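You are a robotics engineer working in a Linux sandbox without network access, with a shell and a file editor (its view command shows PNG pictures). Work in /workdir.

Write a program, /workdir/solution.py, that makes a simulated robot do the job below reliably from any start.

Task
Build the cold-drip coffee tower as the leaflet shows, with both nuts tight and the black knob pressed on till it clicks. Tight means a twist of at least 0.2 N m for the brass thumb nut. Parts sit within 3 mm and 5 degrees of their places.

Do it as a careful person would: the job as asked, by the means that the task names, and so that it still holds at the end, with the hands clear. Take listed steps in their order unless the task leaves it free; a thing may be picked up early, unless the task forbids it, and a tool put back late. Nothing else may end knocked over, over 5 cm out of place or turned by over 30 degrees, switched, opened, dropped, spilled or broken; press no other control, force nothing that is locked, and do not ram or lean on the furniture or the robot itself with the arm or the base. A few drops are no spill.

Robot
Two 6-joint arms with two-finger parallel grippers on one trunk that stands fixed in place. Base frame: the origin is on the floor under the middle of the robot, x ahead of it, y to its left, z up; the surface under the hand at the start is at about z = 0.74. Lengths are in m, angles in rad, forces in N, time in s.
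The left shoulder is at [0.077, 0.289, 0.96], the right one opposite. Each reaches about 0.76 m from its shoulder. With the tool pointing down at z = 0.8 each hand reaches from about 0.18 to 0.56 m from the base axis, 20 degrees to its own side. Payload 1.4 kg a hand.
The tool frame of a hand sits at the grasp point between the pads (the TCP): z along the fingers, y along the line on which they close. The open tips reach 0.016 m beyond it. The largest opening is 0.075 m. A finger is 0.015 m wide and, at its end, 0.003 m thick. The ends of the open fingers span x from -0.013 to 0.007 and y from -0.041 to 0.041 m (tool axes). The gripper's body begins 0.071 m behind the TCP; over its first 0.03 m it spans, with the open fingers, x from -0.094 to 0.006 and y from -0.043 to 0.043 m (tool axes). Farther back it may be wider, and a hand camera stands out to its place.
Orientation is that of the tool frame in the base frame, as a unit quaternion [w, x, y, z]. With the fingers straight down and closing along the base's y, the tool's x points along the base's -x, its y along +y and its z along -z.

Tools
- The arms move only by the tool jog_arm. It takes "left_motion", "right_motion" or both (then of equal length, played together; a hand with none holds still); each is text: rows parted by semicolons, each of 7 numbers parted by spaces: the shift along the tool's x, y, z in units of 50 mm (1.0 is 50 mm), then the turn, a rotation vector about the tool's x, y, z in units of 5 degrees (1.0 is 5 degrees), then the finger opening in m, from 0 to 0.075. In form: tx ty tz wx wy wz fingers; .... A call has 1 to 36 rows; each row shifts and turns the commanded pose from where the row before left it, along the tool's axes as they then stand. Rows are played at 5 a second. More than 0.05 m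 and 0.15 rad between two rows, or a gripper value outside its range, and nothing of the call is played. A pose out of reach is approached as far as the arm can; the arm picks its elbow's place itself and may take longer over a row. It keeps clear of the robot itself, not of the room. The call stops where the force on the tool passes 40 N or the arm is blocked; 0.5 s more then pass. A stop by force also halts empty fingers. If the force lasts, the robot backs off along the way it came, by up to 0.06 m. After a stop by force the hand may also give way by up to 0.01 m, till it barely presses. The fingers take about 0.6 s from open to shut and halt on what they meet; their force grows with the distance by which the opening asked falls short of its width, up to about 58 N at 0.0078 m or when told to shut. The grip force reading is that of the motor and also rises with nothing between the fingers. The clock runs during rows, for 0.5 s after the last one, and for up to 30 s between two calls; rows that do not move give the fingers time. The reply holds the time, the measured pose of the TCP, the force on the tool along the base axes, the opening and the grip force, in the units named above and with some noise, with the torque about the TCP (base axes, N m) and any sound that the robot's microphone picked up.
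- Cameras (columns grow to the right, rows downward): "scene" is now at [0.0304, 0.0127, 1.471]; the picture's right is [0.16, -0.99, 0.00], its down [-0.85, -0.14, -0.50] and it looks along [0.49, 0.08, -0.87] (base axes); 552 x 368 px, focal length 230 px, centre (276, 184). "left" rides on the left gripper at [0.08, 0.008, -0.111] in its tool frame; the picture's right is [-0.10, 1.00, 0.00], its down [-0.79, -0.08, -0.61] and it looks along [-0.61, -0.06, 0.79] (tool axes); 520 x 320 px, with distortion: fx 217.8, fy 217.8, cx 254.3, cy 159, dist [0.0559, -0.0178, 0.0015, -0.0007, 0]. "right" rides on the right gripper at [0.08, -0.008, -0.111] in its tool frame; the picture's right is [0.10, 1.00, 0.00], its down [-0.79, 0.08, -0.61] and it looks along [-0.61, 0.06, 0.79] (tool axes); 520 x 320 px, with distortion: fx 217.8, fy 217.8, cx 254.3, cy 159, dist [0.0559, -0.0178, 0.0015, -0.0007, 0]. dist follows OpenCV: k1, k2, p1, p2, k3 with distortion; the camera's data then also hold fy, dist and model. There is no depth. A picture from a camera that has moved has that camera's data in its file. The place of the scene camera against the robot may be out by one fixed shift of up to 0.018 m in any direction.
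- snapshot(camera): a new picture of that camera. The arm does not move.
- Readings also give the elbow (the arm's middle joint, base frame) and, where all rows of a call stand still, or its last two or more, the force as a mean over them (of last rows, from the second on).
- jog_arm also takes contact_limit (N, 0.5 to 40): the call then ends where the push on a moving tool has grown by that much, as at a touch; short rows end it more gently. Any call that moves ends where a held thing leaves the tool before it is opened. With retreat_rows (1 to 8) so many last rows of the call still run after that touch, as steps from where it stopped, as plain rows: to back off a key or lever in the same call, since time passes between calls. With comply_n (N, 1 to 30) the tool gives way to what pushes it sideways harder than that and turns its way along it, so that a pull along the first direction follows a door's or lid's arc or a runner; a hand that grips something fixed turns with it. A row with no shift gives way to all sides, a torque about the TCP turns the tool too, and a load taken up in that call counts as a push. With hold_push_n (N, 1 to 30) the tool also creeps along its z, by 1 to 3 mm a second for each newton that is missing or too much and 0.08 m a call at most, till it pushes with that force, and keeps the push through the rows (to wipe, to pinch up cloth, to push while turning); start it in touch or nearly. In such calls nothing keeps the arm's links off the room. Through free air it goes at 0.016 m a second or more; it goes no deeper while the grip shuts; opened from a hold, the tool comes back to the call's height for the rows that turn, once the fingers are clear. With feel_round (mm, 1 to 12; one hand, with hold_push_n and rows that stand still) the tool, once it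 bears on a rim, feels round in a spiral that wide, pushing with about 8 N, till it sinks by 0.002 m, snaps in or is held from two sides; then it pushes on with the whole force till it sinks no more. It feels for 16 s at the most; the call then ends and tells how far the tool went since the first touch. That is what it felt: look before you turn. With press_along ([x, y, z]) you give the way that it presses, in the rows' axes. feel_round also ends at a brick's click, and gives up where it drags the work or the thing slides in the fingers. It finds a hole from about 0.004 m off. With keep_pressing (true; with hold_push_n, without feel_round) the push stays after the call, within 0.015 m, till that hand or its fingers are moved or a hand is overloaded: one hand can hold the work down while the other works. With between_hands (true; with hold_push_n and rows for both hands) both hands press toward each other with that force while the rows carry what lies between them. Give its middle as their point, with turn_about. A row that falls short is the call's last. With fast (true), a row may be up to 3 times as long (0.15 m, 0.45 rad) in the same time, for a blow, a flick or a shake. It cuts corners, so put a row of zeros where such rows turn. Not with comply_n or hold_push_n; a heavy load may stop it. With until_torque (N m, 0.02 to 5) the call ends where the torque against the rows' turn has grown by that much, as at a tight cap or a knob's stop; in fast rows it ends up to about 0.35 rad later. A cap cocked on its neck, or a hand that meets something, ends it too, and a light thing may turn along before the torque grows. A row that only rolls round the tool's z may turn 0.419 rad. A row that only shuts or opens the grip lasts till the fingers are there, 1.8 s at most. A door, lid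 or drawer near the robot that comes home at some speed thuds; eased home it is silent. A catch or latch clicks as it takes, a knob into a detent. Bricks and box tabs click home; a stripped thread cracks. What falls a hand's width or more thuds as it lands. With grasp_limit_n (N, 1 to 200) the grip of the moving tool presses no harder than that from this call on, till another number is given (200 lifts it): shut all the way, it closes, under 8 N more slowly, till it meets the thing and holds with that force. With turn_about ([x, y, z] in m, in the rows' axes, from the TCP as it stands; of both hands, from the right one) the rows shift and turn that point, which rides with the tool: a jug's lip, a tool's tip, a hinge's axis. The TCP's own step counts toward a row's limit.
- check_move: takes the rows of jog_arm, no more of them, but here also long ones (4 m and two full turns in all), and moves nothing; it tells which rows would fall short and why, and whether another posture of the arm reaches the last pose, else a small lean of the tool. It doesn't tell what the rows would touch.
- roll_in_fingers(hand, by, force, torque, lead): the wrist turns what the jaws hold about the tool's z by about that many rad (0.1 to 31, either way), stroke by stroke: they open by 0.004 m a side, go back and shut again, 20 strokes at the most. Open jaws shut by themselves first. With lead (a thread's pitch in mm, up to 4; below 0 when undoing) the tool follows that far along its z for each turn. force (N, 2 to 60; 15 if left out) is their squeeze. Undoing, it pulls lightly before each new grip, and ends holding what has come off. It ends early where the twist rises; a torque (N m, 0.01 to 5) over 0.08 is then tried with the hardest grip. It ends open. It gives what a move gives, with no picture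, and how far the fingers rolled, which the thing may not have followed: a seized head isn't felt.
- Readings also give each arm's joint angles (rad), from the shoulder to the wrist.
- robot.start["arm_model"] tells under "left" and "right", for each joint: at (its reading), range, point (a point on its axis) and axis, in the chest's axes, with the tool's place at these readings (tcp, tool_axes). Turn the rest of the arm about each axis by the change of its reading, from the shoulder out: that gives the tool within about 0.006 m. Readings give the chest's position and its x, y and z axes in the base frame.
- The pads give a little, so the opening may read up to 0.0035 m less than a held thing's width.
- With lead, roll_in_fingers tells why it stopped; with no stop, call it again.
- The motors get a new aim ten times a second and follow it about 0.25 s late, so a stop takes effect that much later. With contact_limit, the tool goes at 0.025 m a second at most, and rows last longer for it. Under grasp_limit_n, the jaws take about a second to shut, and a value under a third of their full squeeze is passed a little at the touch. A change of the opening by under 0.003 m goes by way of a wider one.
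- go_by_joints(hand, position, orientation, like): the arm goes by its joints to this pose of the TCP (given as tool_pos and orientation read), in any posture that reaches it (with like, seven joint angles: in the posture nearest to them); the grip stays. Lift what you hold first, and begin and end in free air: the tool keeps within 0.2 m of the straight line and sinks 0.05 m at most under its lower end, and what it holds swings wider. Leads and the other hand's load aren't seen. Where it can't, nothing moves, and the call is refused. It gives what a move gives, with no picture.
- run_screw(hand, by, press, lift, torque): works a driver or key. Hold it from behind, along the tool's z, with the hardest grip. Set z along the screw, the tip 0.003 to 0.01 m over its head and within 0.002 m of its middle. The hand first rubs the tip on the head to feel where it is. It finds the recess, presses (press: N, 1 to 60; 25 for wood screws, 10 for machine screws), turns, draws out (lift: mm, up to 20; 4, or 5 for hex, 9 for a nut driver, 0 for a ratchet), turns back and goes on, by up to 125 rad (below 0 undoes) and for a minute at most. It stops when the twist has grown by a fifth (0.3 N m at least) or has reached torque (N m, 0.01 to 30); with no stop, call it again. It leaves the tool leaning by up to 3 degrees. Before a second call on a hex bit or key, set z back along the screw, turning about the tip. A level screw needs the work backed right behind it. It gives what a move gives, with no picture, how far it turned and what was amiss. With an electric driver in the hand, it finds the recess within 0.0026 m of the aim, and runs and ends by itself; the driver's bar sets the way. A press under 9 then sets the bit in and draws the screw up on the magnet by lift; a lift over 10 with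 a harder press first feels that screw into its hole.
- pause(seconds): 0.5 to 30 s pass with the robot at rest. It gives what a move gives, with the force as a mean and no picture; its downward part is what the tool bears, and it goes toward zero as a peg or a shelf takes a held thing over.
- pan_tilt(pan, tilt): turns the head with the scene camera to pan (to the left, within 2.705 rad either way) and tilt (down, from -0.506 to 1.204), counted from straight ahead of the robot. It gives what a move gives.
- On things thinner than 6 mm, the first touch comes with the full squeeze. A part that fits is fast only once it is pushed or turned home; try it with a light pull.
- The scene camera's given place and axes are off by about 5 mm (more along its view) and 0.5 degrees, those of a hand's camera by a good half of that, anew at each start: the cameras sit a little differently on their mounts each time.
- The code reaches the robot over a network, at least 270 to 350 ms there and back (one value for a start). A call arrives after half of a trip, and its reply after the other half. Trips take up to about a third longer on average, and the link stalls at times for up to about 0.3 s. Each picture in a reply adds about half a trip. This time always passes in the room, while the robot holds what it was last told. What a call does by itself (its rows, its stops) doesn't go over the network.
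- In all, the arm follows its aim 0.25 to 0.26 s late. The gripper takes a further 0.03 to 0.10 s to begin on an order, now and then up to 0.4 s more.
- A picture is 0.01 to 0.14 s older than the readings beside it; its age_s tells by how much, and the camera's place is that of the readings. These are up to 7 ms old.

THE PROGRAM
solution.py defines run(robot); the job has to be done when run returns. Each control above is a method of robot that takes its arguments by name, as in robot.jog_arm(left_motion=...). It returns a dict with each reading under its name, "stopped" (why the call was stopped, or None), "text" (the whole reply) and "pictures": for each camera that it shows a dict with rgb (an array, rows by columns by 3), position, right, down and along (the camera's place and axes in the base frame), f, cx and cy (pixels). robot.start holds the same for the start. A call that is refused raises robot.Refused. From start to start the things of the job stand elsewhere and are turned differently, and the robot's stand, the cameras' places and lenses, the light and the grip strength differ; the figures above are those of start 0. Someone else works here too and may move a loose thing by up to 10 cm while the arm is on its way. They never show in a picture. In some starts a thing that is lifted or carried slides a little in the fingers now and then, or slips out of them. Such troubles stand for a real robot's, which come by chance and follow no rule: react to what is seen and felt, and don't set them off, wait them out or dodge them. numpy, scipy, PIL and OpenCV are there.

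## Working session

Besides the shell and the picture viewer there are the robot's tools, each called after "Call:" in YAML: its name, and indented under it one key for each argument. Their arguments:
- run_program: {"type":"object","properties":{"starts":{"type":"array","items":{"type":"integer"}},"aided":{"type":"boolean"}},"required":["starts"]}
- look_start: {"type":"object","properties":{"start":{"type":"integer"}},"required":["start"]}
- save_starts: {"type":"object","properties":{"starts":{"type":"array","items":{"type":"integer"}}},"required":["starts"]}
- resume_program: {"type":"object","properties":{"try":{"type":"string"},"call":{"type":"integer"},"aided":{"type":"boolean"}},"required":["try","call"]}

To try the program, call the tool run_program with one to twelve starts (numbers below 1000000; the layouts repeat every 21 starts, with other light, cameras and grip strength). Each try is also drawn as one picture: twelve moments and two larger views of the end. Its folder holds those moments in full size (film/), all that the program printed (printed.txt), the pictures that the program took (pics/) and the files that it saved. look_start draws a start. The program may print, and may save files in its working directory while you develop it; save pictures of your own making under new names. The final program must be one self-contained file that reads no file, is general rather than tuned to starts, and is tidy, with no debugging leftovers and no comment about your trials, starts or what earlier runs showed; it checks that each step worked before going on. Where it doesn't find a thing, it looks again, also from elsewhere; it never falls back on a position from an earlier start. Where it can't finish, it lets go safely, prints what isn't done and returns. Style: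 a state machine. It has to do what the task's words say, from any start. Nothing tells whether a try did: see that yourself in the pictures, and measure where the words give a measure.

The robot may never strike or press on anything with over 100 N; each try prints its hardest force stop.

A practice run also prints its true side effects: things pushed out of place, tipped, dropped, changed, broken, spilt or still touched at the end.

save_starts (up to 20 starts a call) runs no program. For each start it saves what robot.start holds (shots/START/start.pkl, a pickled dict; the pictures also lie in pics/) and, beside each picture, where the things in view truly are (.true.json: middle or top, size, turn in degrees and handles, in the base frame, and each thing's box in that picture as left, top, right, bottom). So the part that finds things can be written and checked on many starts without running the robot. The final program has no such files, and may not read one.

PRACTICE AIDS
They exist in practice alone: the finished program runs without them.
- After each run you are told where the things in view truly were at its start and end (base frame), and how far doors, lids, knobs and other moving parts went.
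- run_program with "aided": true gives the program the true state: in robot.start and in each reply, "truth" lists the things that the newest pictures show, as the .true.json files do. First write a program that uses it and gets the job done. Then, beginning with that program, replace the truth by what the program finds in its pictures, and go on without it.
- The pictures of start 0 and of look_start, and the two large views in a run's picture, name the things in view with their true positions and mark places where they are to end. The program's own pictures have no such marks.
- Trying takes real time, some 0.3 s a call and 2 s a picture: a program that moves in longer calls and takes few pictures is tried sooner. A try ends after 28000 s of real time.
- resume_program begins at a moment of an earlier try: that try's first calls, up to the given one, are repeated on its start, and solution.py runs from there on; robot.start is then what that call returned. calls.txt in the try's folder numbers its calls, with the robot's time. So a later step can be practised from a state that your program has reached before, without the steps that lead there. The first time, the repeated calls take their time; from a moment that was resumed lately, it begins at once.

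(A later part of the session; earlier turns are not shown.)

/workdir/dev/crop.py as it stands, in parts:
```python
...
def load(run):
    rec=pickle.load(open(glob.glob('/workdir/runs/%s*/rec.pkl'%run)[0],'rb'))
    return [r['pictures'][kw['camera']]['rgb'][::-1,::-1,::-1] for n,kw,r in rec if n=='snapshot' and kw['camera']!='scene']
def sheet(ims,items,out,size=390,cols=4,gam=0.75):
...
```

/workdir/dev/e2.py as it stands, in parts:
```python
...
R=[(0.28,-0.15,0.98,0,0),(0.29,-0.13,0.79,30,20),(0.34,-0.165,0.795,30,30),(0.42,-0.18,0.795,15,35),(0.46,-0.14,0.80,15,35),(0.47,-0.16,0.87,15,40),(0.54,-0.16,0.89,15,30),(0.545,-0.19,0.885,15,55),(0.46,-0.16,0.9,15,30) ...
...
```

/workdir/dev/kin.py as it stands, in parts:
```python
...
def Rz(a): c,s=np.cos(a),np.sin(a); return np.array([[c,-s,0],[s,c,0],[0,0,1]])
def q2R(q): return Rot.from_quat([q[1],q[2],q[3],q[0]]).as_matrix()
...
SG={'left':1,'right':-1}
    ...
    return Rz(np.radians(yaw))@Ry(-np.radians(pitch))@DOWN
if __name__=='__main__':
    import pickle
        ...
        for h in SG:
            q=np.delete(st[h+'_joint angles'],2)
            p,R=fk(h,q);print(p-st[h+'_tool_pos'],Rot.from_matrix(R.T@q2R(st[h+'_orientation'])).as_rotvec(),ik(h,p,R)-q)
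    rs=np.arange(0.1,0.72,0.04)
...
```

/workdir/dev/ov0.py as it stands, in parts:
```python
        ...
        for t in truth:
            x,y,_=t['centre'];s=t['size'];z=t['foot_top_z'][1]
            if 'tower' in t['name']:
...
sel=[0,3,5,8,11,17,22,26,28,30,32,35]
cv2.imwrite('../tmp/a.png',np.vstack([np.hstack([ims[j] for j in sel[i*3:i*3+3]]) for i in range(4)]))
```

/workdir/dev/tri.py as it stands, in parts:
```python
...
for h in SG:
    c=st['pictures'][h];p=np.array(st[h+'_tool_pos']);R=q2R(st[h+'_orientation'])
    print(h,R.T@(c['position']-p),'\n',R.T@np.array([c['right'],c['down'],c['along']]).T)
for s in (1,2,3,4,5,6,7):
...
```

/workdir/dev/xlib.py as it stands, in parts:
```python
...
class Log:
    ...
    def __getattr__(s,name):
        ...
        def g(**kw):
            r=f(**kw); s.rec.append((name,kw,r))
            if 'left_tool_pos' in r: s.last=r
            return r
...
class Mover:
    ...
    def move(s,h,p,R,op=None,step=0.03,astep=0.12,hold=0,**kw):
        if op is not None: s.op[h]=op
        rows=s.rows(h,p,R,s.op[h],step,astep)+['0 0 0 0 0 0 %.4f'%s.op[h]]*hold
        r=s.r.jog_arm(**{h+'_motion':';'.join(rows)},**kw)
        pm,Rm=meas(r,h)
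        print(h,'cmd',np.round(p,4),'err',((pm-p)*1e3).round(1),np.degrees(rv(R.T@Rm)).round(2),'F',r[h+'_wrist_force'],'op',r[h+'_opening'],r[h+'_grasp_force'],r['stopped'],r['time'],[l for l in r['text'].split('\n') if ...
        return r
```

```bash
cd /workdir/dev; cat > geo.py <<'EOF'
import cv2
from scipy.spatial import ConvexHull
from kin import *
MM=1e-3
def unit(v): return v/np.linalg.norm(v,axis=-1,keepdims=True)
def rotm(w): return Rot.from_rotvec(w).as_matrix()
def rotv(R): return Rot.from_matrix(R).as_rotvec()

class Turned:
    """Profile rows (r, z, mark) in mm, anticlockwise in the r-z plane. mark 1: a crease that shows; 0: shows in outline only; -1: unused."""
    def __init__(self, rows, at=(0,0), solid=True):
        rows=np.array(rows,float)
        self.at=np.array([*at,0.])*MM; self.v=rows[:,:2]*MM; self.mark=rows[:,2]; self.solid=solid
        self.update()
    def update(self):
        d=np.diff(self.v,axis=0); self.n=unit(np.c_[d[:,1],-d[:,0]])
    def edges(self, eye, step):
        e=eye-self.at; out=[]
        for j in np.nonzero((self.mark>=0)&(self.v[:,0]>0))[0]:
            r,z=self.v[j]; k=int(np.clip(2*np.pi*r/step,8,72)); a=np.arange(k)*2*np.pi/k+j
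            u=np.c_[np.cos(a),np.sin(a),np.zeros(k)]
            sight=np.c_[u@e-r,np.full(k,e[2]-z)]
            n0,n1=self.n[max(j-1,0)],self.n[min(j,len(self.n)-1)]
            f0,f1=sight@n0>0,sight@n1>0
            keep=(f0|f1) if self.mark[j]>0 else (f0^f1)
            m=unit(n0+n1); u=u[keep]
            out.append((u*r+[0,0,z],np.c_[-u[:,1],u[:,0],u[:,2]],u*m[0]+[0,0,m[1]],(f0^f1)[keep],np.tile([j,0],(len(u),1))))
        rho=np.hypot(e[0],e[1]); th=np.arctan2(e[1],e[0])
        for j in np.nonzero((self.n[:,0]>0.2)&(self.mark[:-1]>=0)|(self.n[:,0]>0.2)&(self.mark[1:]>=0))[0]:
            (r0,z0),(r1,z1)=self.v[j],self.v[j+1]; nr,nz=self.n[j]
            c=(r0-nz*(e[2]-z0)/nr)/max(rho,1e-6)
            if abs(c)>=1: continue
            k=int(np.clip(np.hypot(r1-r0,z1-z0)/step,1,30)); s=(np.arange(k)+.5)[:,None]/k
            for a in (th+np.arccos(c),th-np.arccos(c)):
                u=np.array([np.cos(a),np.sin(a),0]); p0,p1=u*r0+[0,0,z0],u*r1+[0,0,z1]
                out.append((p0+s*(p1-p0),np.tile(unit(p1-p0),(k,1)),np.tile(u*nr+[0,0,nz],(k,1)),np.ones(k,bool),np.c_[np.full(k,j),s]))
        X,T,N,sil,tag=(np.concatenate(c) for c in zip(*out))
        return X+self.at,T,N,sil,tag
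    def hides(self, X, eye):
        if not self.solid: return np.zeros(len(X),bool)
        P=(X-self.at)[:,None,:]; D=(eye-X)[:,None,:]
        r0,z0=self.v[:-1].T; dr,dz=np.diff(self.v,axis=0).T
        dz=np.where(abs(dz)<1e-6,1e-6,dz); Dz=np.where(abs(D[...,2])<1e-7,1e-7,D[...,2])
        t0=(z0-P[...,2])/Dz; t1=dz/Dz
        ax,ay=P[...,0]+t0*D[...,0],P[...,1]+t0*D[...,1]; bx,by=t1*D[...,0],t1*D[...,1]
        a=bx*bx+by*by-dr*dr; b=ax*bx+ay*by-r0*dr; c=ax*ax+ay*ay-r0*r0
        disc=b*b-a*c; root=np.sqrt(np.maximum(disc,0)); a=np.where(abs(a)<1e-18,1e-18,a)
        hit=np.zeros(disc.shape,bool)
        for s in ((-b+root)/a,(-b-root)/a):
            t=t0+s*t1
            hit|=(disc>0)&(s>=0)&(s<=1)&(t>0)&(t<1)
        return hit.any(1)

class Block:
    """Convex hull of corners in mm; lines lists the pairs of corners whose edge shows."""
    def __init__(self, corners, lines=()):
        self.v=np.array(corners,float)*MM; self.lines=lines; self.update()
    def update(self):
        self.planes=ConvexHull(self.v).equations
    def edges(self, eye, step):
        out=[(np.zeros((0,3)),np.zeros((0,3)),np.zeros((0,3)),np.zeros(0,bool),np.zeros((0,2)))]
        for j,(a,b) in enumerate(self.lines):
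            p0,p1=self.v[a],self.v[b]
            faces=self.planes[(abs(self.planes@[*p0,1])<1e-7)&(abs(self.planes@[*p1,1])<1e-7)]
            if not len(faces): continue
            front=faces@[*eye,1]>0
            if not front.any(): continue
            k=int(np.clip(np.linalg.norm(p1-p0)/step,1,30)); s=(np.arange(k)+.5)[:,None]/k
            out.append((p0+s*(p1-p0),np.tile(unit(p1-p0),(k,1)),np.tile(unit(faces[:,:3].mean(0)),(k,1)),np.full(k,not front.all()),np.c_[np.full(k,j),s]))
        return tuple(np.concatenate(c) for c in zip(*out))
    def hides(self, X, eye, grow=0.):
        a=X@self.planes[:,:3].T+self.planes[:,3]-grow; b=self.planes@[*eye,1]-grow
        t=a/np.where(abs(a-b)<1e-12,1e-12,a-b)
        enter=np.where((a>0)&(b<=0),t,0).max(1); leave=np.where((a<=0)&(b>0),t,1).min(1)
        return ~((a>0)&(b>0)).any(1)&(enter<leave)

def box(lx,ly,z0,z1,at=(0,0),lines=True):
    c=[(at[0]+sx*lx/2,at[1]+sy*ly/2,z) for z in (z0,z1) for sx,sy in ((-1,-1),(1,-1),(1,1),(-1,1))]
    return Block(c,[(i+k,(i+1)%4+k) for k in (0,4) for i in range(4)]+[(i,i+4) for i in range(4)] if lines else ())
def bore(r,z0,z1,at=(0,0)):
    return Turned([(r+1,z1,-1),(r,z1,1),(r,z0,-1)],at,solid=False)
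def hoop(R,z,r):
    a=np.arange(10)*np.pi/4-np.pi/2
    return Turned([(R+r*np.cos(t),z+r*np.sin(t),0 if 0<i<9 else -1) for i,t in enumerate(a)])

class Camera:
    def __init__(self, pic):
        self.f=pic['f']; self.c=np.array([pic['cx'],pic['cy']])-0.5; self.k=np.array(pic.get('dist',np.zeros(5)))
        self.p=np.array(pic['position'],float); self.R=Rot.from_matrix(np.array([pic['right'],pic['down'],pic['along']]).T).as_matrix()
        self.rgb=pic['rgb']; self.h,self.w=self.rgb.shape[:2]
        im=self.rgb.astype(np.float32)@np.float32([[.4,.6,.3],[.6,-.6,.3],[.2,0,-.6]])
        im=cv2.GaussianBlur(im,(0,0),0.6)
        self.gx=cv2.Scharr(im,-1,1,0,scale=1/32); self.gy=cv2.Scharr(im,-1,0,1,scale=1/32)
    def project(self, X):
        Y=(X-self.p)@self.R; z=np.maximum(Y[...,2],1e-3)
        x,y=Y[...,0]/z,Y[...,1]/z; r2=np.minimum(x*x+y*y,3); k1,k2,p1,p2,_=self.k
        s=1+k1*r2+k2*r2*r2
        return np.stack([x*s+2*p1*x*y+p2*(r2+2*x*x),y*s+2*p2*x*y+p1*(r2+2*y*y)],-1)*self.f+self.c
    def jacobian(self, X):
        Y=(X-self.p)@self.R; z=Y[:,2]; J=np.zeros((len(X),2,3))
        J[:,0,0]=J[:,1,1]=self.f/z; J[:,:,2]=-self.f*Y[:,:2]/z[:,None]**2
        return J@self.R.T
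    def inside(self, uv, rim=3):
        return (uv[...,0]>rim)&(uv[...,0]<self.w-1-rim)&(uv[...,1]>rim)&(uv[...,1]<self.h-1-rim)
    def sample(self, im, uv, how=cv2.INTER_CUBIC):
        uv=uv.astype(np.float32)
        return cv2.remap(im,uv[...,0],uv[...,1],how,borderMode=cv2.BORDER_REPLICATE)
    def profile(self, uv, n, d):
        at=uv[:,None]+d[None,:,None]*n[:,None]; t=np.c_[-n[:,1],n[:,0]][:,None]
        gx=sum(self.sample(self.gx,at+s*t) for s in (-1,0,1))/3; gy=sum(self.sample(self.gy,at+s*t) for s in (-1,0,1))/3
        nx,ny=n[:,0,None,None],n[:,1,None,None]
        return np.linalg.norm(gx*nx+gy*ny,axis=2),np.linalg.norm(gy*nx-gx*ny,axis=2)
    def nearest_edge(self, uv, n, sigma):
        K=int(np.ceil(2.5*sigma*2))+2; d=np.arange(-K,K+1)*.5
        g,gt=self.profile(uv,n,d)
        mid=g[:,2:-2]; peak=(mid>=g[:,1:-3])&(mid>g[:,3:-1])&(gt[:,2:-2]<0.6*mid+0.7)
        good=mid**2/(mid**2+3.0**2)
        score=peak*good*mid**0.3*np.exp(-.5*(d[2:-2]/sigma)**2)
        j=score.argmax(1); i=np.arange(len(uv)); a,b,c=g[i,j+1],g[i,j+2],g[i,j+3]
        off=d[j+2]+.25*(a-c)/np.minimum(a-2*b+c,-1e-6)
        ok=score[i,j]>0
        return np.where(ok,off,0),np.where(ok,good[i,j],0)
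    def edge_maps(self, blur):
        maps=[]
        for a in np.arange(12)*np.pi/12:
            c,s=np.float32(np.cos(a)),np.float32(np.sin(a))
            g=np.linalg.norm(self.gx*c+self.gy*s,axis=2); gt=np.linalg.norm(self.gy*c-self.gx*s,axis=2)
            m=np.maximum(g-1.5*gt-0.5,0); m=m/(m+3+1.0*cv2.GaussianBlur(g,(0,0),2.5))
            maps.append(cv2.GaussianBlur(m,(0,0),blur)-cv2.GaussianBlur(m,(0,0),3*blur+2))
        return np.array(maps)

class Body:
    def __init__(self,name,pieces,p,R,clear=False):
        self.name,self.pieces,self.p,self.R=name,pieces,np.array(p,float),R
    def hides(self,X,eye):
        Xl,el=(X-self.p)@self.R,(eye-self.p)@self.R
        h=np.zeros(len(X),bool)
        for pc in self.pieces:
            if isinstance(pc,Turned):
                mid=pc.at+[0,0,(pc.v[:,1].min()+pc.v[:,1].max())/2]; rad=np.hypot(pc.v[:,0].max(),np.ptp(pc.v[:,1])/2)
            else:
                mid=pc.v.mean(0); rad=np.linalg.norm(pc.v-mid,axis=1).max()
            d=unit(el-Xl); near=np.linalg.norm(np.cross(mid-Xl,d),axis=1)<rad
            if near.any(): h[near]|=pc.hides(Xl[near],el)
        return h
    def edges(self,cam,px=3.5):
        el=(cam.p-self.p)@self.R; step=px*np.linalg.norm(el)/cam.f
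        out=[]
        for k,pc in enumerate(self.pieces):
            X,T,N,sil,tag=pc.edges(el,step)
            out.append((X@self.R.T+self.p,T@self.R.T,N@self.R.T,sil,np.c_[np.full(len(X),k),tag]))
        return tuple(np.concatenate(c) for c in zip(*out))
def visible_edges(cam,body,bodies,px=3.5):
    X,T,N,sil,tag=body.edges(cam,px)
    keep=cam.inside(cam.project(X))&((X-cam.p)@cam.R[:,2]>0.03)
    for b in bodies:
        if keep.any(): keep[keep]=~b.hides(X[keep]+N[keep]*3e-4,cam.p)
    return X[keep],T[keep],sil[keep],tag[keep]
def normals(cam,X,T):
    t=unit(cam.project(X+T*1e-4)-cam.project(X))
    return np.c_[-t[:,1],t[:,0]]
EOF
cat > shapes0.py <<'EOF'
from geo import *
def rod(x): return Turned([(4,14,-1),(4,231,0),(2.5,234,0),(0,234,-1)],(x,0))
def make():
  return {
 'base':[box(164,96,0,14),hoop(33,16,2),rod(58),rod(-58)],
 'cork':[Turned([(0,0,-1),(29.5,0,1),(29.5,10,1),(0,10,-1)])],
 'carafe':[Turned([(0,0,-1),(29,0,1),(29,58,1),(26,58,0),(26,4,-1),(0,4,-1)])],
 'funnel':[Turned([(8,0,-1),(23,0,-1),(23,8,-1),(29,8,1),(29,15,1),(25,15,-1),(8,3,1),(8,0,-1)])],
 'pillar':[Turned([(5,0,-1),(9,0,1),(9,90,1),(5,90,1),(5,0,-1)])],
 'shelf':[box(152,58,0,10),bore(20,0,10),bore(5,0,10,(58,0)),bore(5,0,10,(-58,0))],
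 'collar':[Turned([(16,0,-1),(18.5,0,-1),(18.5,10,-1),(25,10,1),(25,16,1),(16,16,1),(16,0,-1)])],
 'amber':[Turned([(0,0,-1),(14,0,1),(14,10,-1),(26,10,1),(26,66,1),(23,66,0),(23,14,-1),(0,14,-1)])],
 'filter':[Turned([(0,0,-1),(21.5,0,0),(21.5,5,1),(3,5,-1),(3,31,-1),(5.5,31,0),(5.5,43,1),(0,43,-1)])],
 'dish':[Turned([(8,0,-1),(20,0,-1),(20,6,-1),(26,6,1),(26,14,1),(22,14,-1),(8,3,1),(8,0,-1)])],
 'flask':[Turned([(0,0,-1),(14,0,1),(14,10,-1),(29,10,1),(29,78,1),(26,78,0),(26,14,-1),(0,14,-1)])],
 'lid':[Turned([(6,0,-1),(23,0,-1),(23,7,-1),(29,7,1),(29,13,1),(6,16,1),(6,0,-1)])],
 'nut':[Turned([(4,0,-1),(13,0,1),(13,12,1),(4,12,1),(4,0,-1)])],
 'knob':[Turned([(0,0,-1),(8,0,1),(8,7,0),(10.5,14,0),(10.5,22,0),(8,26,0),(4,28,0),(0,28,-1)])],
 'needle':[Turned([(0,0,-1),(5,0,1),(5,4,1),(2.5,4,-1),(2.5,60,0),(5,60,0),(5,72,0),(2.5,72,0),(2.5,82,0),(0,84,-1)])],
 'rack':[box(124,80,0,8),Turned([(8,8,0),(8,30,1),(0,30,-1)],(48,0))],
 }
NAMES={'tower base':'base','cork mat':'cork','glass carafe':'carafe','white funnel lid':'funnel','wooden pillar':'pillar','tower shelf':'shelf','black collar':'collar','amber grounds cylinder':'amber','ceramic filter disc':'filter','steel drip dish':'dish','blue water flask':'flask'}
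def finger(s,op):
    o=op*500
    sec=lambda z,x0,x1,y0,y1:[(x,s*(o+y),z) for x in (x0,x1) for y in (y0,y1)]
    a,b,c,d=sec(15,-4,8,-.5,4),sec(0,-12,9,-.5,8),sec(-52,-62,10,2,23),sec(-72,-90,10,3,26)
    return [Block(a+b),Block(b+c),Block(c+d),Block(sec(-64,-2,10,-36,26)+sec(-78,-2,10,-36,26)) if s>0 else Block(d+sec(-80,-90,0,3,26))]
def gripper(op):
    return finger(1,op)+finger(-1,op)+[Block([(x,y,z) for x in (-94,8) for y in (-44,44) for z in (-71,-150)])]
EOF
cat > ba.py <<'EOF'
import pickle,glob,sys,time
from shapes0 import *
SH=make()
def load(run):
    rec=pickle.load(open(glob.glob('/workdir/runs/%s*/rec.pkl'%run)[0],'rb'))
    last=rec[0][2];out=[];prev=last
    for n,kw,r in rec:
        if 'left_tool_pos' in r: prev=last;last=r
        if n=='snapshot' and kw['camera']!='scene':
            h=kw['camera'];cam=Camera(r['pictures'][h]);cam.hand=h;cam.p0,cam.R0=cam.p.copy(),cam.R.copy()
            cam.tp,cam.tR=np.array(last[h+'_tool_pos']),q2R(last[h+'_orientation']);cam.op=last[h+'_opening'];cam.q=np.delete(last[h+'_joint angles'],2);cam.qprev=np.delete(prev[h+'_joint angles'],2)
            cam.grip=gripper(cam.op);out.append(cam)
    return rec[0][2]['truth'],out
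truth,cams=load('004');cams+=load('005')[1][:34]
bodies=[Body(NAMES[t['name']],SH[NAMES[t['name']]],[*t['centre'][:2],t['foot_top_z'][0]],Rz(np.radians(t['yaw']))) for t in truth]
for b in bodies: b.p0=b.p.copy();b.sig=3e-4
def gb(cam):
    dR=cam.R@cam.R0.T
    return Body('grip',cam.grip,cam.p+dR@(cam.tp-cam.p0),dR@cam.tR)
def skew(v): return np.cross(np.eye(3),v[...,None,:]).swapaxes(-1,-2)*-1 if False else np.cross(np.eye(3),v[...,None,:])
def coarse(cam):
    occ=bodies+[gb(cam)]
    E=[visible_edges(cam,b,occ,5) for b in bodies if b.sig<1e-3]
    X=np.vstack([e[0] for e in E]);T=np.vstack([e[1] for e in E])
    n=normals(cam,X,T);bins=np.round(np.arctan2(n[:,1],n[:,0])/np.pi*12).astype(int)%12
    rng=np.random.default_rng(0)
    uv=cam.project(X);J=cam.jacobian(X)
    piv=cam.tp
    Jc=np.concatenate([-J,-np.cross((X-piv)[:,None,:],J)],2)
    sig=np.array([.004]*3+[.035]*3);best=np.zeros((1,6))
    for blur,scale,N in ((3,1,3000),(2,.4,3000),(1.2,.15,2000),(0.8,.06,2000)):
        M=cam.edge_maps(blur)
        H=best[rng.integers(len(best),size=N)]+rng.normal(size=(N,6))*sig*scale
        U=np.round(uv[None]+np.einsum('nij,hj->hni',Jc,H)).astype(int)
        s=M[bins[None],np.clip(U[...,1],0,cam.h-1),np.clip(U[...,0],0,cam.w-1)].mean(1)
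        best=H[np.argsort(-s)[:15]]
    x=best[:5].mean(0);dR=rotm(x[3:]);cam.p=piv+x[:3]+dR@(cam.p-piv);cam.R=dR@cam.R
def draw(cam,k=2):
    im=cv2.resize(cam.rgb[:,:,::-1],None,fx=k,fy=k,interpolation=cv2.INTER_CUBIC)
    im=(255*(im/255.)**.75).astype(np.uint8)
    occ=bodies+[gb(cam)]
    for b in bodies:
        X,T,sil,tag=visible_edges(cam,b,occ,2.5)
        for p in cam.project(X): cv2.circle(im,(int((p[0]+.5)*k),int((p[1]+.5)*k)),1 if k>3 else 0,(0,0,255),-1)
    return im[::-1,::-1].copy()
if __name__=='__main__':
    t=time.time()
    for c in cams: coarse(c)
    print(time.time()-t)
    pickle.dump([(c.p,c.R) for c in cams],open('cams0.pkl','wb'))
    ims=[draw(cams[j],1) for j in [0,3,5,8,11,17,22,26,28,30,32,35]]
    cv2.imwrite('../tmp/a.png',np.vstack([np.hstack(ims[i*3:i*3+3]) for i in range(4)]))
EOF
python3 ba.py
```

```text
40.58414554595947
```

View /workdir/tmp/a.png

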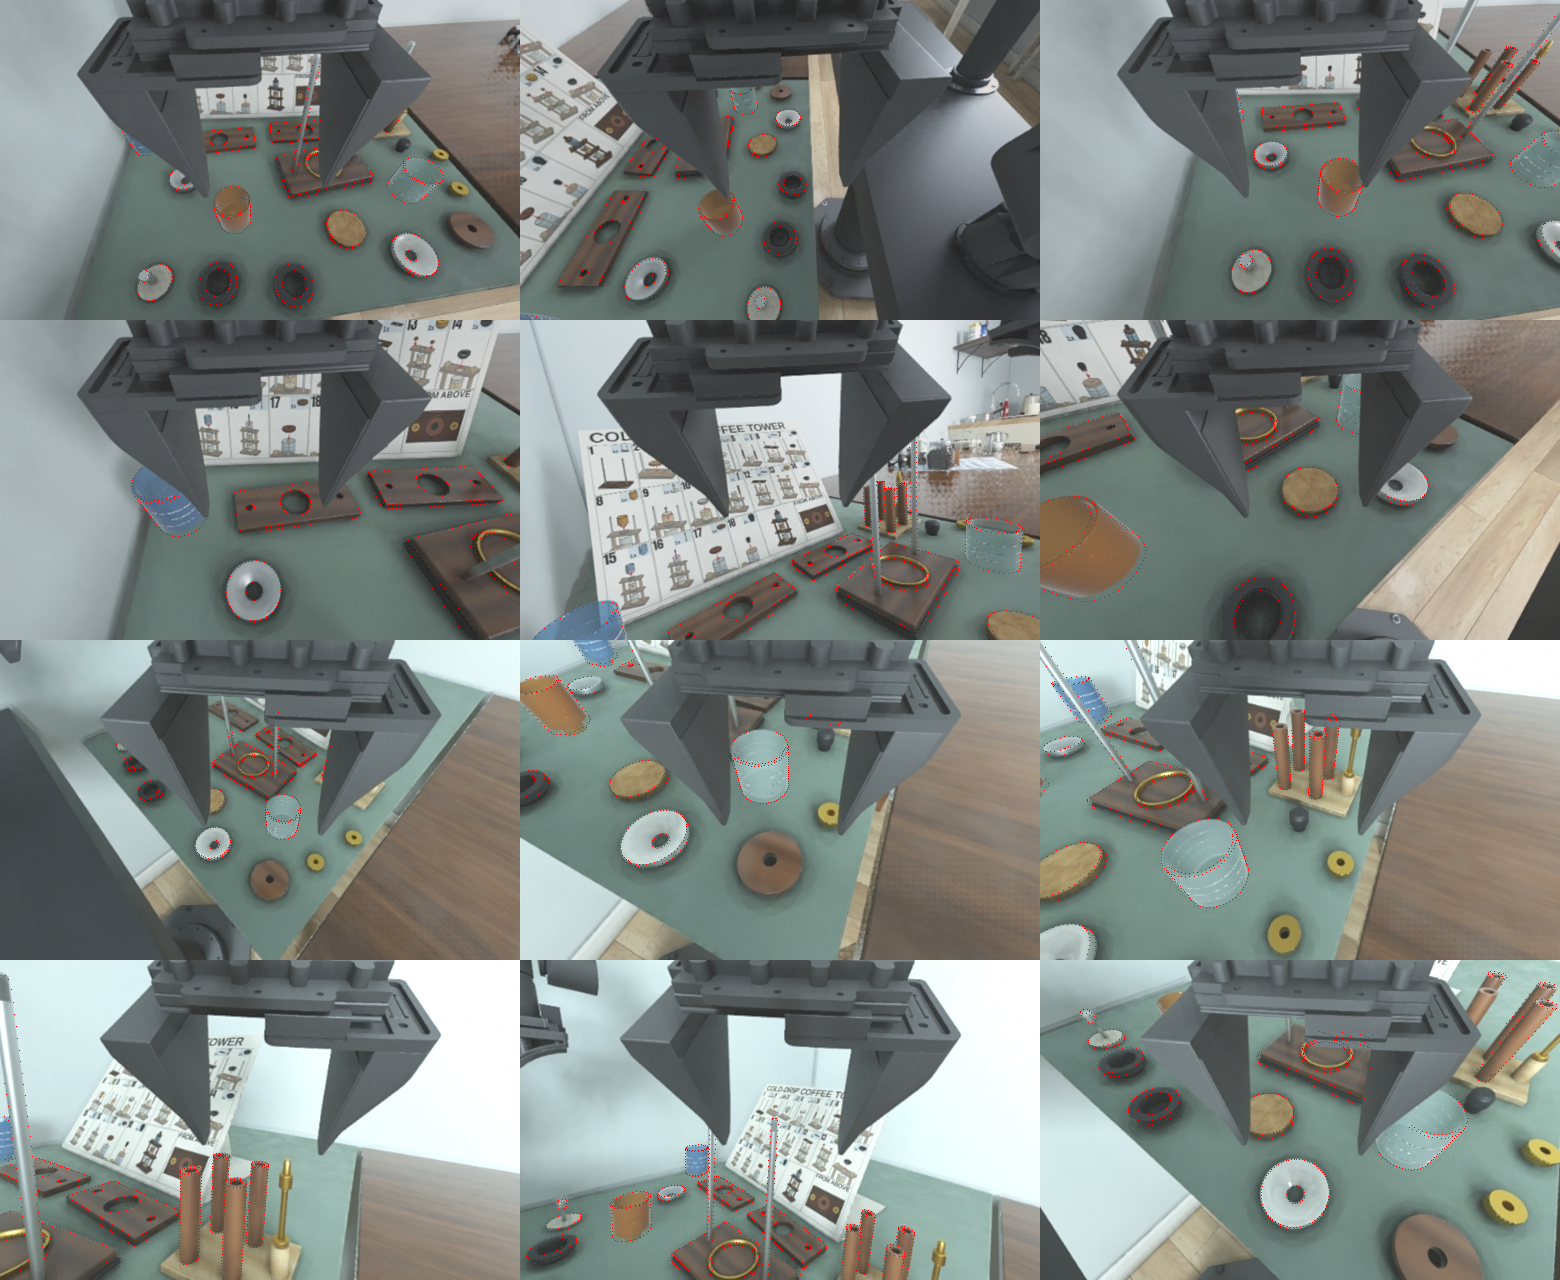

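```bash
cd /workdir/dev; python3 - <<'EOF'
s=open('shapes0.py').read()
s=s.replace("def finger(s,op):","def finger(s,op,side):").replace("if s>0 else","if s==side else").replace("def gripper(op):","def gripper(op,side):").replace("finger(1,op)+finger(-1,op)","finger(1,op,side)+finger(-1,op,side)")
open('shapes0.py','w').write(s)
s=open('ba.py').read()
s=s.replace("gripper(cam.op)","gripper(cam.op,SG[h])")
open('ba.py','w').write(s)
EOF
cat > ba2.py <<'EOF'
from ba import *
import os
for c,(p,R) in zip(cams,pickle.load(open('cams0.pkl' if not os.path.exists('cams1.pkl') else 'cams1.pkl','rb'))): c.p,c.R=p,R
def back(cam,u,v,z):
    K=np.array([[cam.f,0,cam.c[0]],[0,cam.f,cam.c[1]],[0,0,1]])
    x=cv2.undistortPoints(np.array([[[519-u,319-v]]],float),K,cam.k)[0,0];d=cam.R@[*x,1]
    p=cam.p+d*(z-cam.p[2])/d[2];p[2]=.74;return p
for n,p in [('knob',back(cams[28],259,174,.764)),('nut',back(cams[28],300,221,.752)),('nut',back(cams[28],245,292,.752)),('lid',back(cams[26],250,220,.756)),('rack',[.558,-.1265,.74]),('needle',[.559,-.1745,.77])]:
    b=Body(n,SH[n],p,Rz(np.radians(-89)));b.p0=b.p.copy();b.sig=.01;bodies.append(b)
if os.path.exists('bod1.pkl'):
    for b,(p,R) in zip(bodies,pickle.load(open('bod1.pkl','rb'))): b.p,b.R=p,R
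def solve(iters,sigmas,shape=True):
    idx={};n=6*len(cams)+3*len(bodies)
    for name,ps in SH.items():
        for k,pc in enumerate(ps):
            if not hasattr(pc,'v0'): pc.v0=pc.v.copy()
            idx[name,k]=n;n+=(2*len(pc.v)+1 if isinstance(pc,Turned) else 4)
    for sigma in sigmas:
        A=np.zeros((n,n));g=np.zeros(n);stats={}
        for ci,cam in enumerate(cams):
            occ=bodies+[gb(cam)]
            for bi,b in enumerate(bodies):
                X,T,sil,tag=visible_edges(cam,b,occ,3)
                if len(X)<3: continue
                uv=cam.project(X);nn=normals(cam,X,T);off,w=cam.nearest_edge(uv,nn,sigma)
                G=np.einsum('ni,nij->nj',nn,cam.jacobian(X))
                cols=list(range(6*ci,6*ci+6))+list(range(6*len(cams)+3*bi,6*len(cams)+3*bi+3))
                J=[-G,-np.cross(X-cam.p,G),G[:,:2],np.cross(X-b.p,G)[:,2:]]
                Gl=G@b.R;Xl=(X-b.p)@b.R
                near=np.linalg.norm(b.p-cam.p)<0.27
                for k,pc in enumerate(b.pieces):
                    m=tag[:,0]==k;i=np.nonzero(m)[0]
                    if isinstance(pc,Turned):
                        S=np.zeros((len(X),2*len(pc.v)+1));u=Xl[m]-pc.at;u[:,2]=0;u=unit(u);gr=(Gl[m]*u).sum(1);gz=Gl[m,2];j=tag[m,1].astype(int);s=tag[m,2];j1=np.minimum(j+1,len(pc.v)-1)
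                        S[i,2*j]+=gr*(1-s);S[i,2*j+1]+=gz*(1-s);S[i,2*j1]+=gr*s;S[i,2*j1+1]+=gz*s;S[i,-1]=Gl[m,0]*np.sign(pc.at[0])
                    else:
                        S=np.zeros((len(X),4));lo,hi=pc.v.min(0),pc.v.max(0);f=(Xl[m]-lo)/(hi-lo)
                        S[i,0]=Gl[m,0]*(2*f[:,0]-1);S[i,1]=Gl[m,1]*(2*f[:,1]-1);S[i,2]=Gl[m,2]*(1-f[:,2])*0;S[i,3]=Gl[m,2]*f[:,2]
                    J.append(S*shape);cols+=list(range(idx[b.name,k],idx[b.name,k]+S.shape[1]))
                J=np.hstack(J);w=w/(1+(off/(sigma*.6))**2)/0.5**2
                A[np.ix_(cols,cols)]+=J.T@(J*w[:,None]);g[cols]+=J.T@(w*off)
                stats.setdefault(b.name,[]).append(off[w>0])
        pr=np.zeros(n);x0=np.zeros(n)
        pr[:6*len(cams)]=np.tile([1/.02**2]*3+[1/.1**2]*3,len(cams))
        for bi,b in enumerate(bodies):
            o=6*len(cams)+3*bi;pr[o:o+3]=[1/b.sig**2*50]*2+[1/.05**2];x0[o:o+2]=(b.p0-b.p)[:2]
        for (name,k),o in idx.items():
            pc=SH[name][k]
            if isinstance(pc,Turned):
                m=2*len(pc.v);pr[o:o+m+1]=1/.0007**2;x0[o:o+m]=(pc.v0-pc.v).ravel()
            else: pr[o:o+4]=1/.001**2
        x=np.linalg.solve(A+np.diag(pr),g+pr*x0);sd=np.sqrt(np.diag(np.linalg.inv(A+np.diag(pr))))
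        for ci,cam in enumerate(cams):
            cam.p=cam.p+x[6*ci:6*ci+3];cam.R=rotm(x[6*ci+3:6*ci+6])@cam.R;cam.sd=sd[6*ci:6*ci+6]
        for bi,b in enumerate(bodies):
            o=6*len(cams)+3*bi;b.p[:2]+=x[o:o+2];b.R=Rz(x[o+2])@b.R
        for (name,k),o in idx.items():
            pc=SH[name][k]
            if isinstance(pc,Turned):
                m=2*len(pc.v);pc.v=pc.v+x[o:o+m].reshape(-1,2);pc.at[0]+=np.sign(pc.at[0])*x[o+m];pc.sd=sd[o:o+m].reshape(-1,2)
            else:
                lo,hi=pc.v.min(0),pc.v.max(0);f=(pc.v-lo)/(hi-lo);pc.v=pc.v+np.c_[(2*f[:,0]-1)*x[o],(2*f[:,1]-1)*x[o+1],f[:,2]*x[o+3]]
            pc.update()
        print(sigma,{k:round(float(np.median(abs(np.concatenate(v)))),2) for k,v in stats.items()},flush=True)
def report():
    for name,ps in SH.items():
        for pc in ps:
            if isinstance(pc,Turned): print(name,round(pc.at[0]*1e3,1),' '.join('(%.1f%s,%.1f%s)'%(v[0]*1e3,'?' if s[0]>3e-4 else '',v[1]*1e3,'?' if s[1]>3e-4 else '') for v,s in zip(pc.v,pc.sd)))
            else: print(name,(pc.v.max(0)*[2,2,1]*1e3).round(1))
    for b in bodies: print(b.name,b.p,((b.p-b.p0)*1e3).round(1),round(np.degrees(np.arctan2(b.R[1,0],b.R[0,0])),1))
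def zoom(ci,name,k=0,size=390):
    cam=cams[ci];b=[b for b in bodies if b.name==name][k];occ=bodies+[gb(cam)]
    X,T,sil,tag=visible_edges(cam,b,occ,2.5);uv=cam.project(X)
    c=(uv.min(0)+uv.max(0))/2;h=np.ptp(uv,axis=0).max()/2+8;s=size/2/h
    M=np.array([[-s,0,size/2+s*c[0]],[0,-s,size/2+s*c[1]]])
    im=cv2.warpAffine(cam.rgb[:,:,::-1],M,(size,size),flags=cv2.INTER_CUBIC);im=(255*(im/255.)**.7).astype(np.uint8)
    for p in uv@M[:,:2].T+M[:,2]: cv2.circle(im,(int(round(p[0])),int(round(p[1]))),1,(0,0,255),-1)
    return im
if __name__=='__main__':
    solve(0,[2,1.5],False);solve(0,[2,2,1.5,1.5,1,1,1]);report()
    pickle.dump([(c.p,c.R) for c in cams],open('cams1.pkl','wb'));pickle.dump([(b.p,b.R) for b in bodies],open('bod1.pkl','wb'))
    pickle.dump([dict(hand=c.hand,p=c.p,R=c.R,p0=c.p0,R0=c.R0,tp=c.tp,tR=c.tR,q=c.q,qprev=c.qprev,sd=c.sd) for c in cams],open('poses.pkl','wb'))
    ims=[zoom(*a) for a in [(55,'base'),(43,'dish'),(47,'flask'),(47,'shelf',1),(52,'filter'),(54,'collar'),(54,'amber'),(55,'funnel'),(60,'lid'),(61,'nut',1),(62,'knob'),(65,'needle'),(29,'base'),(64,'rack'),(61,'carafe'),(64,'pillar',1)]]
    cv2.imwrite('../tmp/a.png',np.vstack([np.hstack(ims[i*4:i*4+4]) for i in range(4)]))
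EOF
time python3 ba2.py
```

```text
2 {'base': 0.9, 'cork': 0.47, 'carafe': 0.61, 'funnel': 0.35, 'pillar': 0.43, 'shelf': 0.36, 'collar': 0.61, 'amber': 0.75, 'filter': 0.49, 'dish': 0.4, 'flask': 0.8, 'knob': 0.68, 'nut': 0.54, 'lid': 1.16, 'rack': 1.42, 'needle': 1.82}
1.5 {'base': 0.82, 'cork': 0.42, 'carafe': 0.54, 'funnel': 0.24, 'pillar': 0.37, 'shelf': 0.28, 'collar': 0.49, 'amber': 0.65, 'filter': 0.35, 'dish': 0.31, 'flask': 0.66, 'knob': 0.67, 'nut': 0.36, 'lid': 0.72, 'rack': 1.25, 'needle': 1.46}
2 {'base': 0.81, 'cork': 0.4, 'carafe': 0.52, 'funnel': 0.23, 'pillar': 0.37, 'shelf': 0.26, 'collar': 0.5, 'amber': 0.63, 'filter': 0.33, 'dish': 0.28, 'flask': 0.66, 'knob': 0.66, 'nut': 0.32, 'lid': 0.48, 'rack': 1.27, 'needle': 1.98}
2 {'base': 0.73, 'cork': 0.33, 'carafe': 0.39, 'funnel': 0.16, 'pillar': 0.25, 'shelf': 0.18, 'collar': 0.33, 'amber': 0.55, 'filter': 0.23, 'dish': 0.19, 'flask': 0.62, 'knob': 0.14, 'nut': 0.21, 'lid': 0.35, 'rack': 0.87, 'needle': 1.81}
1.5 {'base': 0.67, 'cork': 0.31, 'carafe': 0.35, 'funnel': 0.16, 'pillar': 0.23, 'shelf': 0.17, 'collar': 0.3, 'amber': 0.5, 'filter': 0.19, 'dish': 0.2, 'flask': 0.59, 'knob': 0.12, 'nut': 0.2, 'lid': 0.28, 'rack': 0.71, 'needle': 1.39}
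1.5 {'base': 0.6, 'cork': 0.3, 'carafe': 0.36, 'funnel': 0.15, 'pillar': 0.23, 'shelf': 0.17, 'collar': 0.29, 'amber': 0.48, 'filter': 0.16, 'dish': 0.18, 'flask': 0.55, 'knob': 0.13, 'nut': 0.19, 'lid': 0.24, 'rack': 0.7, 'needle': 1.16}
1 {'base': 0.55, 'cork': 0.29, 'carafe': 0.34, 'funnel': 0.14, 'pillar': 0.22, 'shelf': 0.17, 'collar': 0.27, 'amber': 0.4, 'filter': 0.15, 'dish': 0.18, 'flask': 0.49, 'knob': 0.12, 'nut': 0.18, 'lid': 0.23, 'rack': 0.63, 'needle': 0.87}
1 {'base': 0.53, 'cork': 0.29, 'carafe': 0.34, 'funnel': 0.14, 'pillar': 0.21, 'shelf': 0.17, 'collar': 0.27, 'amber': 0.36, 'filter': 0.14, 'dish': 0.17, 'flask': 0.42, 'knob': 0.12, 'nut': 0.18, 'lid': 0.23, 'rack': 0.62, 'needle': 0.83}
1 {'base': 0.5, 'cork': 0.3, 'carafe': 0.34, 'funnel': 0.14, 'pillar': 0.21, 'shelf': 0.17, 'collar': 0.26, 'amber': 0.34, 'filter': 0.13, 'dish': 0.17, 'flask': 0.38, 'knob': 0.12, 'nut': 0.17, 'lid': 0.22, 'rack': 0.61, 'needle': 0.75}
base [162.1  93.8  15.9]
base 0.0 (33.0?,14.0?) (34.4?,14.6?) (34.3?,15.6?) (32.8,20.5) (33.2,19.4) (32.0,20.2) (33.5?,18.8?) (31.6?,14.6?) (33.0?,14.0?) (34.4?,14.6?)
base 59.6 (2.6,14.9?) (3.8,231.3?) (2.3?,234.4) (0.0?,234.0?)
base -59.4 (4.0,14.5?) (3.8,230.9?) (3.0,233.7) (0.0?,234.0?)
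cork 0.0 (0.0?,0.0?) (29.6,-2.7) (29.6,8.5) (0.0?,10.0?)
carafe 0.0 (0.0?,0.0?) (29.1,1.2) (28.8,57.4) (26.6,56.6) (26.0?,4.0?) (0.0?,4.0?)
funnel 0.0 (8.0?,0.0?) (23.0?,0.0?) (23.0?,8.0?) (28.0,5.6) (29.0,14.2) (25.0?,15.0?) (7.7,3.5) (8.0?,0.0?)
pillar 0.0 (5.0?,0.0?) (8.5,-0.1) (8.8,89.1) (4.5,89.6) (5.0?,0.0?)
shelf [151.9  58.3   9.4]
shelf 0.0 (21.0?,10.0?) (19.2,9.6) (20.0?,0.0?)
shelf 60.0 (6.0?,10.0?) (4.4,9.8) (5.0?,0.0?)
shelf -59.9 (6.0?,10.0?) (4.4,9.7) (5.0?,0.0?)
collar 0.0 (16.0?,0.0?) (18.5?,0.0?) (18.5?,10.0?) (24.6,7.1) (24.8,15.1) (16.6,15.8) (16.0?,0.0?)
amber 0.0 (0.0?,0.0?) (12.2,-0.9) (14.2?,10.0?) (26.0,17.1) (25.8,65.2) (23.7,64.7) (23.0?,14.0?) (0.0?,14.0?)
filter 0.0 (0.0?,0.0?) (19.7?,3.7?) (21.4,5.1) (3.0?,5.0?) (3.0?,31.0?) (3.9,30.8) (6.2,41.6) (0.0?,43.1?)
dish 0.0 (8.0?,0.0?) (20.0?,0.0?) (20.0?,6.0?) (25.1,5.0) (26.0,13.2) (22.0?,14.0?) (8.7,2.6) (8.0?,0.0?)
flask 0.0 (0.0?,0.0?) (12.2,-0.5) (14.3?,10.0?) (29.0,17.0) (28.4,77.7) (26.8,77.0) (26.0?,14.0?) (0.0?,14.0?)
lid 0.0 (6.0?,0.0?) (23.0?,0.0?) (22.9?,7.2?) (28.1,10.7) (28.9,11.8) (6.2,12.3) (6.0?,0.0?)
nut 0.0 (4.0?,0.0?) (11.9,-2.7) (13.1,12.4) (3.9,12.6) (4.0?,0.0?)
knob 0.0 (0.0?,0.0?) (8.4,-0.1) (9.5,6.3?) (11.7,13.2?) (11.6,22.8) (8.6,26.9) (4.0?,28.0?) (0.0?,28.0?)
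needle 0.0 (-0.5?,0.7?) (2.4?,3.5?) (2.7,4.5) (2.9,4.0?) (5.1,58.9) (2.4,59.4?) (1.9,71.9?) (2.1,72.0?) (4.0,82.5?) (0.2?,84.4?)
rack [127.   84.9   6.5]
rack 45.3 (8.9,8.1?) (8.9,27.9) (0.0?,30.0?)
base [0.4475 0.0531 0.74  ] [0.5 0.1 0. ] -83.8
cork [0.326  0.0531 0.74  ] [-0.   0.1  0. ] 130.9
carafe [ 0.3848 -0.086   0.74  ] [-0.2 -0.   0. ] 151.7
funnel [ 0.2741 -0.0279  0.74  ] [0.1 0.1 0. ] -102.9
pillar [ 0.533  -0.0791  0.748 ] [-0.  -0.1  0. ] -89.7
pillar [ 0.534  -0.1272  0.748 ] [ 0.  -0.2  0. ] -92.1
pillar [ 0.5809 -0.078   0.748 ] [-0.1 -0.   0. ] -93.3
pillar [ 0.582  -0.1261  0.748 ] [-0.  -0.1  0. ] -89.1
shelf [0.5578 0.0593 0.74  ] [-0.2  0.3  0. ] -94.1
collar [0.2591 0.155  0.74  ] [ 0.1 -0.   0. ] -65.5
shelf [0.5532 0.251  0.74  ] [ 0.2 -0.   0. ] -88.8
collar [0.2761 0.2549 0.74  ] [ 0.1 -0.1  0. ] -106.1
amber [0.3659 0.2279 0.74  ] [-0.1 -0.1  0. ] 58.0
filter [0.2919 0.3411 0.74  ] [-0.1  0.1  0. ] -3.4
dish [0.4579 0.315  0.74  ] [-0.1 -0.   0. ] 53.4
flask [0.5529 0.3911 0.74  ] [-0.1  0.1  0. ] 2.6
knob [ 0.4792 -0.1297  0.74  ] [0.4 1.  0. ] -89.2
nut [ 0.4474 -0.1934  0.74  ] [-1.2 -0.4  0. ] -78.2
nut [ 0.3682 -0.1733  0.74  ] [-0.4  0.6  0. ] -83.0
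lid [ 0.2975 -0.1391  0.74  ] [1.8 1.8 0. ] -84.6
rack [ 0.559  -0.1238  0.74  ] [1.  2.7 0. ] -88.3
needle [ 0.5605 -0.1703  0.77  ] [1.5 4.2 0. ] -88.4
real	0m43.449s
user	0m43.665s
sys	0m0.550s
```

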